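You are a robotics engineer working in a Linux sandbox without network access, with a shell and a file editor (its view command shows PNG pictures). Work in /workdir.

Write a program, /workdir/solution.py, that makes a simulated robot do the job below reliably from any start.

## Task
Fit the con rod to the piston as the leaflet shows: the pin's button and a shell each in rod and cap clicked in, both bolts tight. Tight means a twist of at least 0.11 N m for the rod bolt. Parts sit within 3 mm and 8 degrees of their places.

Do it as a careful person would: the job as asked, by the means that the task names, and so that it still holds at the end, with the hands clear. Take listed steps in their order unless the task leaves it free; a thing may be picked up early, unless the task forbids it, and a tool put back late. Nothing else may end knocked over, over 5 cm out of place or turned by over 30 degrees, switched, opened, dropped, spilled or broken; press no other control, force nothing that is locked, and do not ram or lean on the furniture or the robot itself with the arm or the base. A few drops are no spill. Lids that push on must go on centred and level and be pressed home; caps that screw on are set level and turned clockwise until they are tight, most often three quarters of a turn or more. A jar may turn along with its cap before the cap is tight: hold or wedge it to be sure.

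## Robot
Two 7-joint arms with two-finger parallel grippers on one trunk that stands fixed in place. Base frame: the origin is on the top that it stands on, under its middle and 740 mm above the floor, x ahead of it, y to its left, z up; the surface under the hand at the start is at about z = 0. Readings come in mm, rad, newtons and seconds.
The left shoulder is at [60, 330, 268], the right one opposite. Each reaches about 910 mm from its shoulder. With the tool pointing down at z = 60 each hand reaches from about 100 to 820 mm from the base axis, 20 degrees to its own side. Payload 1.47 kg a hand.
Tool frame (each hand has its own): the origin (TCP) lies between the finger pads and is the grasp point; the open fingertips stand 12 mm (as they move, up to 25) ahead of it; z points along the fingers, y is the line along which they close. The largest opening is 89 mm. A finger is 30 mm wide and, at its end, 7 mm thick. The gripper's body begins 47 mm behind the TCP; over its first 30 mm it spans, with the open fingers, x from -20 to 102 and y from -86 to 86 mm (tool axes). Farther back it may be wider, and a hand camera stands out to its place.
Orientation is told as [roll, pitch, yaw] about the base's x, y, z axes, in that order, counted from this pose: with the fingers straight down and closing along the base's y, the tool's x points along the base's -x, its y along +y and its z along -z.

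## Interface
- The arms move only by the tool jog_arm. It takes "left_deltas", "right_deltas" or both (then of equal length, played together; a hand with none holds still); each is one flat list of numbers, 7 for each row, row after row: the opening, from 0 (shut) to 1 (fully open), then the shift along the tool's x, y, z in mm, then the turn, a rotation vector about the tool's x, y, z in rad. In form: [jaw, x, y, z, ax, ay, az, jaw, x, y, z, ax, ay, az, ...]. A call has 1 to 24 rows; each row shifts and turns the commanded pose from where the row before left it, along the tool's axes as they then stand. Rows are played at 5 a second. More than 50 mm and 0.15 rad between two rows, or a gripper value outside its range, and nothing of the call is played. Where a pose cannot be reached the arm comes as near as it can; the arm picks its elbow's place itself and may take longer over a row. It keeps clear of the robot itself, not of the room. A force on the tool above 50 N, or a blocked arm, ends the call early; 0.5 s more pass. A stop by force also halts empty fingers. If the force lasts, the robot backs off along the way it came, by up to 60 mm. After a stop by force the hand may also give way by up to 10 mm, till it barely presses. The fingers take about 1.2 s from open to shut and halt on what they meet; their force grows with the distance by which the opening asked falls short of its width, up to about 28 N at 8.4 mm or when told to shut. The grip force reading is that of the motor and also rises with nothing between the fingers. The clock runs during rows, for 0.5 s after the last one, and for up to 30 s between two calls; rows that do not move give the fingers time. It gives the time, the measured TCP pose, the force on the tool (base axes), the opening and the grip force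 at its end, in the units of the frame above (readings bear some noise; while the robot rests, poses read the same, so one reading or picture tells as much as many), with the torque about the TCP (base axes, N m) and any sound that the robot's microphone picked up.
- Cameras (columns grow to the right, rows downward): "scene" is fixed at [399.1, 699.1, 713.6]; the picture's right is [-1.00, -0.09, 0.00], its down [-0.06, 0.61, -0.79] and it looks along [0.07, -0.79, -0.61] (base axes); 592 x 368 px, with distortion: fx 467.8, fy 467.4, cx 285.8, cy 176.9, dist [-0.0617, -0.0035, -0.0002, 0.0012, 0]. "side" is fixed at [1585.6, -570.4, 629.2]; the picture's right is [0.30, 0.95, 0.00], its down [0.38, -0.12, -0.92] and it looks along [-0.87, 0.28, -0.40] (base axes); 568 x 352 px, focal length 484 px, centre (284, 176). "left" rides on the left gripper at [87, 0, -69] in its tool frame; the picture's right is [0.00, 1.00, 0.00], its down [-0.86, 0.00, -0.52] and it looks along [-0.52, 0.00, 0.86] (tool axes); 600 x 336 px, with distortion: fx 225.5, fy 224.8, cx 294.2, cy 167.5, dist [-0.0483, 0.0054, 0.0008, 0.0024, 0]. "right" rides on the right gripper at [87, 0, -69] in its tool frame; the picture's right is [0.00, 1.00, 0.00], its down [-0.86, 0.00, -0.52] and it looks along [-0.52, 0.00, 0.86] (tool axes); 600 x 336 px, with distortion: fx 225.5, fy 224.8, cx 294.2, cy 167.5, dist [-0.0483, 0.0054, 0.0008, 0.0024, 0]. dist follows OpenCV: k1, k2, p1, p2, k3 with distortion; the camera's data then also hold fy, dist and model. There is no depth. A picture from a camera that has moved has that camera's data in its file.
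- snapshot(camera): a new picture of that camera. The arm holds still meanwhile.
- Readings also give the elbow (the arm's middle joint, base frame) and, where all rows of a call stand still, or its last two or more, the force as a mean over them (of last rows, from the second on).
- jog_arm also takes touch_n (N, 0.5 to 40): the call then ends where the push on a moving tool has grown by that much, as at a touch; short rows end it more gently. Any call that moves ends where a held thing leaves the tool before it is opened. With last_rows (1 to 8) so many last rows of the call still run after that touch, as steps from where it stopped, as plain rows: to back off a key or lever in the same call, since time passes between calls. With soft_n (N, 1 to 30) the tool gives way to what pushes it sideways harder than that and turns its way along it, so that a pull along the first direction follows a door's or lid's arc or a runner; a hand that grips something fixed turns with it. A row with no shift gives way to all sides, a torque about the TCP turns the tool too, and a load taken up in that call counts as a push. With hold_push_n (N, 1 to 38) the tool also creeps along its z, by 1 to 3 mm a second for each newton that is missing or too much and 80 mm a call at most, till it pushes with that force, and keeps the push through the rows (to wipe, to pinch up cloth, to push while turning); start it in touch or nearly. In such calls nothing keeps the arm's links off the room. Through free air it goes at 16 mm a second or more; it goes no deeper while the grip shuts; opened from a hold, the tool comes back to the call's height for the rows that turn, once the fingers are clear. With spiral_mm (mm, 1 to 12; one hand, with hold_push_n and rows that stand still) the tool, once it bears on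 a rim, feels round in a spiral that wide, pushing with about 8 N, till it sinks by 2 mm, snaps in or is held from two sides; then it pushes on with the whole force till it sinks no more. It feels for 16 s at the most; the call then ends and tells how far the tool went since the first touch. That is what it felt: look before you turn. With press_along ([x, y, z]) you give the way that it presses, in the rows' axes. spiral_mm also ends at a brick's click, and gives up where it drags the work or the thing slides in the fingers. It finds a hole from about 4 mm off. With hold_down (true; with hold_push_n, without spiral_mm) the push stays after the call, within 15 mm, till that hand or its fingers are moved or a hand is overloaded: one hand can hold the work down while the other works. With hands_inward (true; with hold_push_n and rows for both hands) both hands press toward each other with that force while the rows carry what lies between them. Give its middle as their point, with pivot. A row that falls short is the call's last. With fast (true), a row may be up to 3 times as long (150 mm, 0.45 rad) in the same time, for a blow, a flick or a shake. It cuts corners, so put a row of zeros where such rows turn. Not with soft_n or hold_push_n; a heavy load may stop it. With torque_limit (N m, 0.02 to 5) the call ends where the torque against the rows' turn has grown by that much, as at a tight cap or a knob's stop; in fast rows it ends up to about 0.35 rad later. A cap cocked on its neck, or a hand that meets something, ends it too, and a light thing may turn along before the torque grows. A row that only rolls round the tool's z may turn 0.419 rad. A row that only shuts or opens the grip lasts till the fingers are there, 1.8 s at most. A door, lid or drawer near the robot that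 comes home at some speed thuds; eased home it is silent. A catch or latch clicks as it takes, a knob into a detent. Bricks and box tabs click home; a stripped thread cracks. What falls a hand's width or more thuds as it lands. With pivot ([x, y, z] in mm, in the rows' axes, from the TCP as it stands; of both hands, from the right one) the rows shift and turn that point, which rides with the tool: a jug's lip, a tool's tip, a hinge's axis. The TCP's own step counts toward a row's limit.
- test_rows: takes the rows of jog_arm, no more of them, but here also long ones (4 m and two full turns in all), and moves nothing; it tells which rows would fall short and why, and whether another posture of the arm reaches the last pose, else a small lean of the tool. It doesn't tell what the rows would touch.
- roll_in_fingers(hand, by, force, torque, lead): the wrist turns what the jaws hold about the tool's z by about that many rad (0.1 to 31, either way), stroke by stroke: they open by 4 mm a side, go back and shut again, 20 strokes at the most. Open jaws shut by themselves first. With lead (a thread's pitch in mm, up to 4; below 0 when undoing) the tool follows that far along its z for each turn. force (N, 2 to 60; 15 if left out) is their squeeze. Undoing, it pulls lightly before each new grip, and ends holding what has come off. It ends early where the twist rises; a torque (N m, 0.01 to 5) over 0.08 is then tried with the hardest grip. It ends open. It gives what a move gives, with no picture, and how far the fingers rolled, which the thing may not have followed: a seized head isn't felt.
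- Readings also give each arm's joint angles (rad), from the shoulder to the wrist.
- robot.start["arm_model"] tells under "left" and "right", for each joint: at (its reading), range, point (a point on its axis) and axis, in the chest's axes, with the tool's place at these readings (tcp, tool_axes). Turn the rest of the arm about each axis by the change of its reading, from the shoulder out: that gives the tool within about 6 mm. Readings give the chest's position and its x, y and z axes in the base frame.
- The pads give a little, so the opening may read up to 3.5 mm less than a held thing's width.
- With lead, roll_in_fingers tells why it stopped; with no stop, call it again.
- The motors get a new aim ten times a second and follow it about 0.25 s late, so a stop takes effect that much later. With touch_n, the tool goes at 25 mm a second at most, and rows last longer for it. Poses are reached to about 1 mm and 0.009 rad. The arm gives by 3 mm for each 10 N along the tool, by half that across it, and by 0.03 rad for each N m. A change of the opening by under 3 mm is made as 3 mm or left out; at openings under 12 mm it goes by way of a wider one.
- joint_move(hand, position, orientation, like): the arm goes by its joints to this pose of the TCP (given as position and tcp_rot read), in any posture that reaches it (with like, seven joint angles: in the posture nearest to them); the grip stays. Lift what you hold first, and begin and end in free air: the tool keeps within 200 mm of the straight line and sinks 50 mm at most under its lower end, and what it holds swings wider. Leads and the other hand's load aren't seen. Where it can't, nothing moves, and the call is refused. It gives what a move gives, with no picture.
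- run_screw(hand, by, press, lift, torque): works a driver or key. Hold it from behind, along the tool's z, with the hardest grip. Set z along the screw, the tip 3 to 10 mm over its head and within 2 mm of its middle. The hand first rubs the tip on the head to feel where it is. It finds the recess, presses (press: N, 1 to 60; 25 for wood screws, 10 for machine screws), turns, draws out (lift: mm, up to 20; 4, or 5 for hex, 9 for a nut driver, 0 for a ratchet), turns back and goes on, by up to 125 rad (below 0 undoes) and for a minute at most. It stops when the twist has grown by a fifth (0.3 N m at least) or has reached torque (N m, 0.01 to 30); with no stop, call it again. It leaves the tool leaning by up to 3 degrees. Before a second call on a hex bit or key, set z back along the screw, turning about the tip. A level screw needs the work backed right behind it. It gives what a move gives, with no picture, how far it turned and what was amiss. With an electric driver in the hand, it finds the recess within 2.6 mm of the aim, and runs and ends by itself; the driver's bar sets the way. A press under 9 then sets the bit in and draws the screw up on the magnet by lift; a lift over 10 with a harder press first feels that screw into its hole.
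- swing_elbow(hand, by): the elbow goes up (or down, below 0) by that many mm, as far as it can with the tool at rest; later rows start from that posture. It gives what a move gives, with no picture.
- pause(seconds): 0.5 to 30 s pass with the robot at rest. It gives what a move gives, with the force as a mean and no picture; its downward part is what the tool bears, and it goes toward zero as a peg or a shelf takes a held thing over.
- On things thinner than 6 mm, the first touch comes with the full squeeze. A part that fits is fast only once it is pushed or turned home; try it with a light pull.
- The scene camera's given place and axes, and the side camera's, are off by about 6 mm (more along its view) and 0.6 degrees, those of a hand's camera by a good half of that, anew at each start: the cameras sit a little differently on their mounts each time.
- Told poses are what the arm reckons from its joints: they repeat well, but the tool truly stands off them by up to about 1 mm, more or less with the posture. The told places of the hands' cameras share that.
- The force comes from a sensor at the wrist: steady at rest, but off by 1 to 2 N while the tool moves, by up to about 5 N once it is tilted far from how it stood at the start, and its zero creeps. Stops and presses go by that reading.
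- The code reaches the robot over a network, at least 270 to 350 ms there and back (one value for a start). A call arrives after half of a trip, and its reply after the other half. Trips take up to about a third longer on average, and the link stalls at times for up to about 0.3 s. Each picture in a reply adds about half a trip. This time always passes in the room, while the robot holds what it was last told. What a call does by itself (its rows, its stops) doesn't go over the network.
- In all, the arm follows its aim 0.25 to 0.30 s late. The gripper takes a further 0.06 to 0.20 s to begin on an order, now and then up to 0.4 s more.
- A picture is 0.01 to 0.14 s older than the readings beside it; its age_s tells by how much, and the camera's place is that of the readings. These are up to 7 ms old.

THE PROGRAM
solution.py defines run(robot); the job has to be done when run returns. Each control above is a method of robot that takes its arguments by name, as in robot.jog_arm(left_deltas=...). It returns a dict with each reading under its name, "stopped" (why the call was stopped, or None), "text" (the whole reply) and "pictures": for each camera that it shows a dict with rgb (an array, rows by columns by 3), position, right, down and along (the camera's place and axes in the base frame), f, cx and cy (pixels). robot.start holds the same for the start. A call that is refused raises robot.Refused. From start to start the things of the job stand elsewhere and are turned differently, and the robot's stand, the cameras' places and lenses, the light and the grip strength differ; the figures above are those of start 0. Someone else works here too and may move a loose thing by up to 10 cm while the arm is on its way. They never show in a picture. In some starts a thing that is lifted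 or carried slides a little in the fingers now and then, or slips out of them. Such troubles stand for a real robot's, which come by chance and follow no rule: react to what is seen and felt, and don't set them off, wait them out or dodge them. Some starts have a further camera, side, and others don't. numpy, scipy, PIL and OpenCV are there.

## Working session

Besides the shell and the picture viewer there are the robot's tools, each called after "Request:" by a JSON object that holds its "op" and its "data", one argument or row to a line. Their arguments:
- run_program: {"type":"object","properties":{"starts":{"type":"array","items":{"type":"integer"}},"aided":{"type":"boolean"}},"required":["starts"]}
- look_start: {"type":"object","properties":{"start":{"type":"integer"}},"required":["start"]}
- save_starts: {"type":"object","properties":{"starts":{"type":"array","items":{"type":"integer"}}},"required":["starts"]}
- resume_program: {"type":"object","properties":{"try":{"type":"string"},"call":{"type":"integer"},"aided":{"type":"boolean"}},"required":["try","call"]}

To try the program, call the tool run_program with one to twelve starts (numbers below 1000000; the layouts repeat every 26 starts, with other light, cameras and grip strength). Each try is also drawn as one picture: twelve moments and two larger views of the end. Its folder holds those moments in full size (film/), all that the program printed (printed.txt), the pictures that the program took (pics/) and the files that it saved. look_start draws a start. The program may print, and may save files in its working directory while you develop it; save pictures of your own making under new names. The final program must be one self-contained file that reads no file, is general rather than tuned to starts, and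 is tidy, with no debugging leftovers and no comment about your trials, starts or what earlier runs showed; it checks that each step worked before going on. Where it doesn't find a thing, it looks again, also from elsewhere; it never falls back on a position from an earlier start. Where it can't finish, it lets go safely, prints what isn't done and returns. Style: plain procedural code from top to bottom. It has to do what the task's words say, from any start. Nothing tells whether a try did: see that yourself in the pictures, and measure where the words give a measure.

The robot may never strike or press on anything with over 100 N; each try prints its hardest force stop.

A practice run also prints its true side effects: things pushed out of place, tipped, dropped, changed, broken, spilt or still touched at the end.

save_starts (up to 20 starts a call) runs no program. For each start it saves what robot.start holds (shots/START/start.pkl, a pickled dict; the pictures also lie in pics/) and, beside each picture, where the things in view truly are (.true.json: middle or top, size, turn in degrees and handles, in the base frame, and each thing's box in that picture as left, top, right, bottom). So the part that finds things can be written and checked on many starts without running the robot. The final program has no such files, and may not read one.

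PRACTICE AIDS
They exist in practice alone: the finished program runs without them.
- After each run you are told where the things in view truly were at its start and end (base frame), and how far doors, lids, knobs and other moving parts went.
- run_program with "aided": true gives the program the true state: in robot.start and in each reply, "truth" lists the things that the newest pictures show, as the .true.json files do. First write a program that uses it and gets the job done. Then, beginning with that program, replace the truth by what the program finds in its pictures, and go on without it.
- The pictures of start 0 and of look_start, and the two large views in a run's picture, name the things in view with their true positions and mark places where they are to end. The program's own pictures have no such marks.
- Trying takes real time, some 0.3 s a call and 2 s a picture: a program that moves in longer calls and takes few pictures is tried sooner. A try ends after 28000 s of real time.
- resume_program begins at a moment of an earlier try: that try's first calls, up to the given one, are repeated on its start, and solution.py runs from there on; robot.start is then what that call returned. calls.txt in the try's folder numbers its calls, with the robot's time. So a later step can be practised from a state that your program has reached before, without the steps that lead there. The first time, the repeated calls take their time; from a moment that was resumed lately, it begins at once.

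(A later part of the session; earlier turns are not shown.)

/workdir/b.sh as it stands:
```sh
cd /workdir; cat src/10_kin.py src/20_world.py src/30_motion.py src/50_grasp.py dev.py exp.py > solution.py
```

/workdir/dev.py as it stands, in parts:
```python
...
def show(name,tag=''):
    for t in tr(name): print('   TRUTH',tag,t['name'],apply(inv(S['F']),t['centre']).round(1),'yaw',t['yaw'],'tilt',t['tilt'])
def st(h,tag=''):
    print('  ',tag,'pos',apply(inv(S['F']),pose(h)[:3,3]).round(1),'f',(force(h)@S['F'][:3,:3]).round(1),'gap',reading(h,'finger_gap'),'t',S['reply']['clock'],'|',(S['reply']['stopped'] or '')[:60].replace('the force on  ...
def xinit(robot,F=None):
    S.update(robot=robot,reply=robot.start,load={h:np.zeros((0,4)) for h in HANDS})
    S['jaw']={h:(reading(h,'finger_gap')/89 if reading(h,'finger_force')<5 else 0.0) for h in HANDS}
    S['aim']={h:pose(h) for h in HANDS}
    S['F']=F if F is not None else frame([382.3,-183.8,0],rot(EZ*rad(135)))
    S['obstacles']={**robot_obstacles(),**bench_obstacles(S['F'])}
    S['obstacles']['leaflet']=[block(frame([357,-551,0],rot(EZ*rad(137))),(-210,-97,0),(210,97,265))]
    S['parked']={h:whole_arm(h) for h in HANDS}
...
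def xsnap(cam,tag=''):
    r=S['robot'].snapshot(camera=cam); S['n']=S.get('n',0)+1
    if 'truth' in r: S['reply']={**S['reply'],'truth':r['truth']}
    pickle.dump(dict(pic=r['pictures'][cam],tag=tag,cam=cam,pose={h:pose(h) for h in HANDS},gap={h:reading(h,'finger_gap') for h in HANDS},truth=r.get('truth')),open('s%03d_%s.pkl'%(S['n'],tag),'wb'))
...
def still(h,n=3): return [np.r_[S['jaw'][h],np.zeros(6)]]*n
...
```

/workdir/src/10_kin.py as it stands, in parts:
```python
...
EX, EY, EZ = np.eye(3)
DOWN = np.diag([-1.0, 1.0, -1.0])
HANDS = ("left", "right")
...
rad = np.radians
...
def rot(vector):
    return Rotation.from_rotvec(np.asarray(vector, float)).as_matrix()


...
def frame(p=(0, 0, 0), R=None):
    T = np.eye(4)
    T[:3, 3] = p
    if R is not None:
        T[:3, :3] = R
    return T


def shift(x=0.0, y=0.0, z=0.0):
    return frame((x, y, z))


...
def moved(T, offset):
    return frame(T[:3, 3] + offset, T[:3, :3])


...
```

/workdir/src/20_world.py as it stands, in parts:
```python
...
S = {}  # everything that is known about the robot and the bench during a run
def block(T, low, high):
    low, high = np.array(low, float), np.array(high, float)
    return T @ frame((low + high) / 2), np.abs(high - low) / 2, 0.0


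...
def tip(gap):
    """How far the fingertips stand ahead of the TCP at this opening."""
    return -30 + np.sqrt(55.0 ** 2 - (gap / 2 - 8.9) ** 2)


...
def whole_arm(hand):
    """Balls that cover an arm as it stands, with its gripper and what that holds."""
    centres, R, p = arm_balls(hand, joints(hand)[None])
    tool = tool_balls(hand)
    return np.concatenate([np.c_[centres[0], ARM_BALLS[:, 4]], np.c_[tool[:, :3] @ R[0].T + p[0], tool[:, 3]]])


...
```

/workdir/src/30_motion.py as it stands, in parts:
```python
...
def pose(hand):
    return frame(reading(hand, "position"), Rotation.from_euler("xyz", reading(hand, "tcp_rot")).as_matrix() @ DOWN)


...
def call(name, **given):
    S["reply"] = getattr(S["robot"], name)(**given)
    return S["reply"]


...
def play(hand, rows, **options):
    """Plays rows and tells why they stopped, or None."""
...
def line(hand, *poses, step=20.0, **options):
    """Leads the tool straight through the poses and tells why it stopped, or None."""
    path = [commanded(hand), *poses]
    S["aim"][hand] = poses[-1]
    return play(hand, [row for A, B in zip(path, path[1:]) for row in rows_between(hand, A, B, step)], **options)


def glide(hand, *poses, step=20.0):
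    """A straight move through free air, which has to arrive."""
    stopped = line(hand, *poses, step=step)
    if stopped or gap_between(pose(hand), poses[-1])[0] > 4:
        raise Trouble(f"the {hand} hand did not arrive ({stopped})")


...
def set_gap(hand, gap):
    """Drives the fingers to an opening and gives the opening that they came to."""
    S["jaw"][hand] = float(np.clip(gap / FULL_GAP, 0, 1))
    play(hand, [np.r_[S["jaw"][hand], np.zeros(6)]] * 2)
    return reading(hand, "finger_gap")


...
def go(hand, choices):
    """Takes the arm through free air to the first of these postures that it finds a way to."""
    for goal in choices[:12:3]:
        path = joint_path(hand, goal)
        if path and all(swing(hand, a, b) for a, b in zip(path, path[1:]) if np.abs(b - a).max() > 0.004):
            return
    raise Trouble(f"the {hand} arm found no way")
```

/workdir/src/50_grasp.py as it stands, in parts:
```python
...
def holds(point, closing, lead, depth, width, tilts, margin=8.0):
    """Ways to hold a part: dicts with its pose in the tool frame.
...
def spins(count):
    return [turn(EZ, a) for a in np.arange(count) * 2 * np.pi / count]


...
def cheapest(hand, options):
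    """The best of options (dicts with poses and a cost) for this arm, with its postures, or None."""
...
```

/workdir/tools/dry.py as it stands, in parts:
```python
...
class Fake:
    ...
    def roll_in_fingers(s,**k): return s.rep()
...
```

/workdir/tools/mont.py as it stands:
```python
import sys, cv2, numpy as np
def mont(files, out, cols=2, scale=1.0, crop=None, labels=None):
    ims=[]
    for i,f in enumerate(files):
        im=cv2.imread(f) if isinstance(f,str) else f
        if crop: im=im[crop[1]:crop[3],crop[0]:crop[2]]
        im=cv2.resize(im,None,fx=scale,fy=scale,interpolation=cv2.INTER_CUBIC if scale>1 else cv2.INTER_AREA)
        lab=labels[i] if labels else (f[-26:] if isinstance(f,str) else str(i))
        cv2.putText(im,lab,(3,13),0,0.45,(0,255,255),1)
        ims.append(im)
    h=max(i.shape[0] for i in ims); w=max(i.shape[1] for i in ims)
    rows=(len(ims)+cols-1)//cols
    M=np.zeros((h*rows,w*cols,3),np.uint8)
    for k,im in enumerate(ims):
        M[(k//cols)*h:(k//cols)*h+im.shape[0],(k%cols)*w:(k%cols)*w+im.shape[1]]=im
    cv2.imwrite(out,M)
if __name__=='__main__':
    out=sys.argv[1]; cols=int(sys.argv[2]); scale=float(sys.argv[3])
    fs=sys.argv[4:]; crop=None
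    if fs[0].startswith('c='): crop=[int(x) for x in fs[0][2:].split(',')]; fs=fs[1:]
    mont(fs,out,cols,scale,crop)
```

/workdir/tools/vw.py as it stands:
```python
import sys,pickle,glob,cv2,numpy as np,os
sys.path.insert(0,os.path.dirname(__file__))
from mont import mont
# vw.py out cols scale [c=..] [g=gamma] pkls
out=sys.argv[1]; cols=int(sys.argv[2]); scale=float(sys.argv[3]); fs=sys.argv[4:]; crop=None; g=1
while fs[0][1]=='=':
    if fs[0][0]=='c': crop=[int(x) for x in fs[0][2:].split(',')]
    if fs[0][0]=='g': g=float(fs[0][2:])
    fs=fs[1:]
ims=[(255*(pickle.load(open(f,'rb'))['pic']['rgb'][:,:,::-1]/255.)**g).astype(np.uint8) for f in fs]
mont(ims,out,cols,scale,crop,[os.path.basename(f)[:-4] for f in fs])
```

View /workdir/v/a.png

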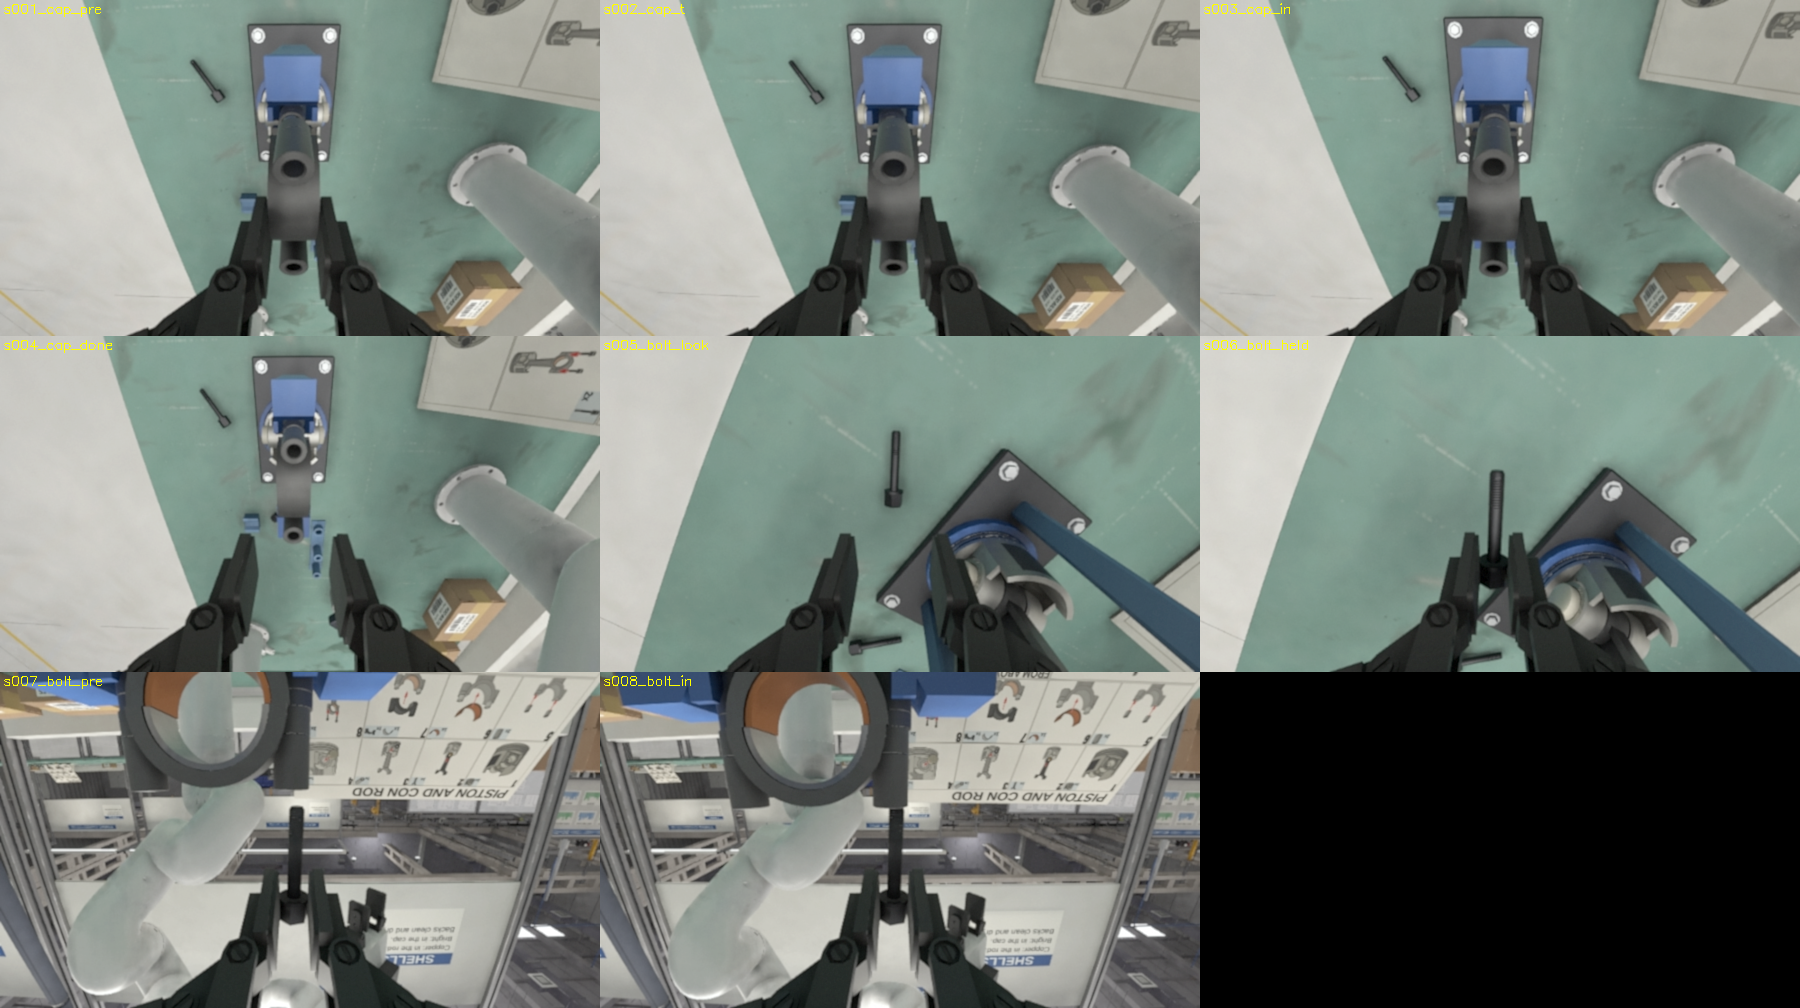

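```bash
cd /workdir; cat > exp.py <<'E'
def run(robot):
    xinit(robot); F=S['F']; U,V=F[:3,0],F[:3,1]; t0=time.time()
    G=F@shift(z=194)
    S['obstacles']['rod']=[block(G,(-16,-12,-158),(16,12,-25)),block(G,(-43,-12,-33),(43,12,34))]
    S['obstacles']['leaflet']=[block(frame([357,-551,0],rot(EZ*rad(137))),(-210,-60,0),(210,97,265))]
    h='left'; R=pose(h)[:3,:3]
    play(h,still(h,6),hold_push_n=6,spiral_mm=3,press_along=(-EZ@R).tolist()); st(h,'spiral'); print(S['reply']['stopped']); xsnap(h,'bolt_in'); show('bolt'); show('cap')
    if pose(h)[2,3]>256: line(h,moved(pose(h),(253-pose(h)[2,3])*EZ),step=3,touch_n=5); st(h,'down'); show('bolt')
    set_gap(h,28); st(h,'open'); show('bolt'); line(h,pose(h)@shift(z=-50)); st(h,'back'); xsnap(h,'bolt_free'); show('bolt'); show('cap')
    P=[G@frame((-34,0,34+7+2+tip(15)),DOWN)@r for r in spins(8)]
    S['parked']={j:whole_arm(j) for j in HANDS}
    b=cheapest(h,[dict(poses=[moved(p,50*EZ),p],cost=0) for p in P]); go(h,b['postures']); xsnap(h,'over'); show('bolt')
    glide(h,b['poses'][1]); st(h,'at head'); print(S['reply']['text'])
    for i in range(3):
        r=call('roll_in_fingers',hand=h,by=20,force=15,torque=0.15,lead=1.25); st(h,'rolled'); print(r['stopped'],{k:v for k,v in r.items() if not k.startswith(('left_','right_','chest','truth','text'))},time.time()-t0); show('bolt'); show('cap'); show('con rod'); xsnap(h,'rolled')
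        if 'twist' in r['text'] or 'tight' in r['text']: break
E
sh b.sh
```

```text
(no output)
```

Request:
{"op": "resume_program", "data": {
  "try": "015_start0",
  "call": 313,
  "aided": true
}}

```text
start 0: the program ran to its end; ended at 682 s after 15 calls; force stops 0; side effects: none; picture: runs/016_start0/film.png
truly, at the start (base frame, mm): con rod middle [558.0, -296.0, 12.0], turned 38.0 degrees; gudgeon pin middle [312.0, 0.0, 26.0], turned 135.0 degrees; rod cap middle [756.0, -351.0, 17.0], turned 142.0 degrees; ring dowel middle [226.0, -247.0, 8.0], turned 140.0 degrees; ring dowel middle [98.0, 160.0, 8.0], turned 62.0 degrees; pin button middle [392.0, -16.0, 10.0], turned -61.0 degrees; copper bearing shell middle [462.0, -362.0, 13.0], turned 91.0 degrees; bright bearing shell middle [493.0, -473.0, 13.0], turned 122.0 degrees; rod bolt middle [286.0, -64.0, 6.0], turned -26.0 degrees; rod bolt middle [485.0, -121.0, 6.0], turned 53.0 degrees; leaflet middle [357.0, -551.0, 133.0], turned 137.0 degrees; slipper piston middle [382.0, -184.0, 45.0], turned 135.0 degrees
truly, at the end (base frame, mm): con rod middle [382.0, -184.0, 115.0], turned -44.0 degrees; rod cap middle [382.0, -184.0, 211.0], turned 136.0 degrees; pin button middle [405.0, -161.0, 54.0], turned 135.0 degrees; copper bearing shell middle [382.0, -184.0, 181.0], turned 136.0 degrees; bright bearing shell middle [382.0, -184.0, 207.0], turned 136.0 degrees; rod bolt middle [286.0, -64.0, 6.0], turned -26.0 degrees; rod bolt middle [406.0, -208.0, 211.0], turned 33.0 degrees; slipper piston middle [382.0, -184.0, 45.0], turned 135.0 degrees; leaflet middle [357.0, -551.0, 133.0], turned 137.0 degrees
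.4 211. ] yaw 135.0 tilt 180
   TRUTH  rod bolt [152.8 -16.6   6. ] yaw -26.0 tilt 85
   TRUTH  rod bolt [-33.9   0.4 218. ] yaw 56.0 tilt 0
   at head pos [-34.5  -0.6 263.1] f [-0.4  0.4  0.3] gap 28.1 t 532.1 |  | []
clock: 532.1
left_position: [407.1, -207.8, 263.1]
left_tcp_rot: [0.004, 0.004, 3.14]
left_contact_force: [0.0, -0.5, 0.3]
left_ft_torque: [0.06, 0.0, 0.01]
left_finger_gap: 28.1
left_finger_force: 0.0
left_joint angles: [0.869, 0.63, 0.216, 1.073, -0.129, 1.445, 1.059]
left_elbow: [190.1, 159.0, 473.7]
right_position: [350.3, -420.3, 419.9]
right_tcp_rot: [0.002, 0.002, -0.003]
right_contact_force: [0.5, -1.0, -0.1]
right_ft_torque: [0.16, 0.05, 0.0]
right_finger_gap: 43.7
right_finger_force: 0.1
right_joint angles: [-1.611, -0.862, 0.667, 1.929, 0.518, 1.909, 2.192]
right_elbow: [99.9, -136.0, 489.9]
left joints allow a turn about the tool's z of: [4.363, -2.094]
chest position: [0.0, 0.1, 267.9]
chest axes: [[1.0, 0.0, 0.0], [0.0, 1.0, 0.0], [0.0, 0.0, 1.0]]
   rolled pos [-33.    0.6 258.9] f [-0.4  0.3 -0.1] gap 22.1 t 594.9 |  | ['fingers rolled: 19.722', 'strokes: 7']
None {'stopped': None, 'clock': 594.9, 'fingers rolled': 19.722, 'strokes': 7, 'pictures': {}} 63.281083822250366
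   TRUTH  rod bolt [152.8 -16.6   6. ] yaw -26.0 tilt 85
   TRUTH  rod bolt [-33.9   0.4 214. ] yaw 9.0 tilt 0
   TRUTH  rod cap [  0.8  -0.4 211. ] yaw 135.0 tilt 180
   TRUTH  con rod [  0.1   0.4 115. ] yaw -45.0 tilt 0
   rolled pos [-33.9   0.3 255.4] f [-0.3  0.1  0. ] gap 22.1 t 656.4 |  | ['fingers rolled: 15.708', 'strokes: 6']
None {'stopped': None, 'clock': 656.4, 'fingers rolled': 15.708, 'strokes': 6, 'pictures': {}} 112.43228459358215
   TRUTH  rod bolt [152.8 -16.6   6. ] yaw -26.0 tilt 85
   TRUTH  rod bolt [-33.9   0.4 211. ] yaw -170.0 tilt 0
   TRUTH  rod cap [  0.1   0.4 211. ] yaw 135.0 tilt 180
   TRUTH  con rod [  0.1   0.4 115. ] yaw -45.0 tilt 0
   rolled pos [-33.3   1.5 254.7] f [-0.4  0.1  0.1] gap 22.1 t 681.4 | the twist at the wrist rose to the torque asked for | ['fingers rolled: 2.321', 'strokes: 3']
the twist at the wrist rose to the torque asked for {'stopped': 'the twist at the wrist rose to the torque asked for', 'clock': 681.4, 'fingers rolled': 2.321, 'strokes': 3, 'pictures': {}} 136.35012316703796
   TRUTH  rod bolt [152.8 -16.6   6. ] yaw -26.0 tilt 85
   TRUTH  rod bolt [-33.9   0.4 211. ] yaw 33.0 tilt 0
   TRUTH  rod cap [  0.1   0.4 211. ] yaw 136.0 tilt 180
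   TRUTH  con rod [  0.1   0.4 115. ] yaw -44.0 tilt 0
```

```bash
cd /workdir; grep -v '^right_\|^chest\|152.8' runs/016_start0/printed.txt; python3 tools/vw.py v/a.png 3 1.0 g=0.75 runs/016_start0/s0*.pkl; tail -3 runs/016_start0/calls.txt
```

```text
   spiral pos [-33.7 -21.1 248.2] f [-0.6  0.6  1.5] gap 16.1 t 521.7 | stopped in row 6 (left hand): it sank and bears again, or is | ['the left tool went since the first touch: [-0.5, 0.6, -31.4]']
stopped in row 6 (left hand): it sank and bears again, or is held from two sides; the commanded pose is now the measured one
   TRUTH  rod bolt [-33.9  -1.1 227. ] yaw 56.0 tilt 1
   TRUTH  rod cap [  0.1   0.4 211. ] yaw 136.0 tilt 180
   open pos [-33.7 -21.1 248.2] f [-0.   0.6  0.3] gap 28.1 t 524.0 |  | []
   TRUTH  rod bolt [-33.9   0.4 218. ] yaw 56.0 tilt 0
   back pos [-33.2 -69.  261.8] f [-0.1  0.6  0. ] gap 28.1 t 525.5 |  | []
   TRUTH  rod bolt [-33.9   0.4 218. ] yaw 56.0 tilt 0
   TRUTH  rod cap [  0.1   0.4 211. ] yaw 135.0 tilt 180
   TRUTH  rod bolt [-33.9   0.4 218. ] yaw 56.0 tilt 0
   at head pos [-34.5  -0.6 263.1] f [-0.4  0.4  0.3] gap 28.1 t 532.1 |  | []
clock: 532.1
left_position: [407.1, -207.8, 263.1]
left_tcp_rot: [0.004, 0.004, 3.14]
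left_contact_force: [0.0, -0.5, 0.3]
left_ft_torque: [0.06, 0.0, 0.01]
left_finger_gap: 28.1
left_finger_force: 0.0
left_joint angles: [0.869, 0.63, 0.216, 1.073, -0.129, 1.445, 1.059]
left_elbow: [190.1, 159.0, 473.7]
left joints allow a turn about the tool's z of: [4.363, -2.094]
   rolled pos [-33.    0.6 258.9] f [-0.4  0.3 -0.1] gap 22.1 t 594.9 |  | ['fingers rolled: 19.722', 'strokes: 7']
None {'stopped': None, 'clock': 594.9, 'fingers rolled': 19.722, 'strokes': 7, 'pictures': {}} 63.281083822250366
   TRUTH  rod bolt [-33.9   0.4 214. ] yaw 9.0 tilt 0
   TRUTH  rod cap [  0.8  -0.4 211. ] yaw 135.0 tilt 180
   TRUTH  con rod [  0.1   0.4 115. ] yaw -45.0 tilt 0
   rolled pos [-33.9   0.3 255.4] f [-0.3  0.1  0. ] gap 22.1 t 656.4 |  | ['fingers rolled: 15.708', 'strokes: 6']
None {'stopped': None, 'clock': 656.4, 'fingers rolled': 15.708, 'strokes': 6, 'pictures': {}} 112.43228459358215
   TRUTH  rod bolt [-33.9   0.4 211. ] yaw -170.0 tilt 0
   TRUTH  rod cap [  0.1   0.4 211. ] yaw 135.0 tilt 180
   TRUTH  con rod [  0.1   0.4 115. ] yaw -45.0 tilt 0
   rolled pos [-33.3   1.5 254.7] f [-0.4  0.1  0.1] gap 22.1 t 681.4 | the twist at the wrist rose to the torque asked for | ['fingers rolled: 2.321', 'strokes: 3']
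the twist at the wrist rose to the torque asked for {'stopped': 'the twist at the wrist rose to the torque asked for', 'clock': 681.4, 'fingers rolled': 2.321, 'strokes': 3, 'pictures': {}} 136.35012316703796
   TRUTH  rod bolt [-33.9   0.4 211. ] yaw 33.0 tilt 0
   TRUTH  rod cap [  0.1   0.4 211. ] yaw 136.0 tilt 180
   TRUTH  con rod [  0.1   0.4 115. ] yaw -44.0 tilt 0
326 656.7 s snapshot
327 681.4 s roll_in_fingers
328 681.7 s snapshot
```

View /workdir/v/a.png

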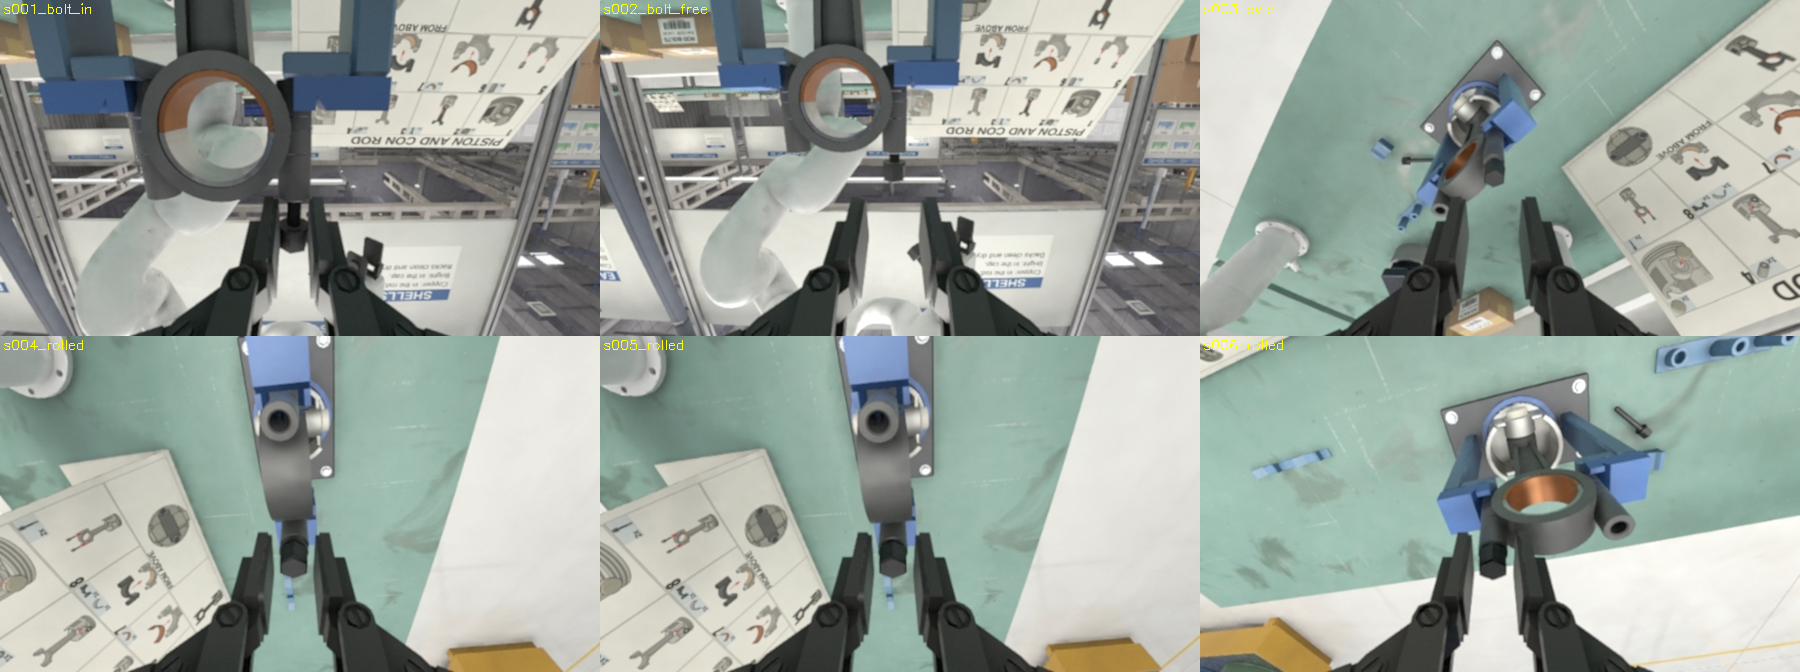

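```bash
cd /workdir
python3 tools/vw.py v/a.png 2 2.6 c=110,180,480,336 g=0.5 runs/013_start0/s001*.pkl runs/013_start0/s013*.pkl runs/008_start0/s001*.pkl runs/014_start0/s006*.pkl runs/015_start0/s005*.pkl runs/009_start0/s004*.pkl
```

```text
(no output)
```

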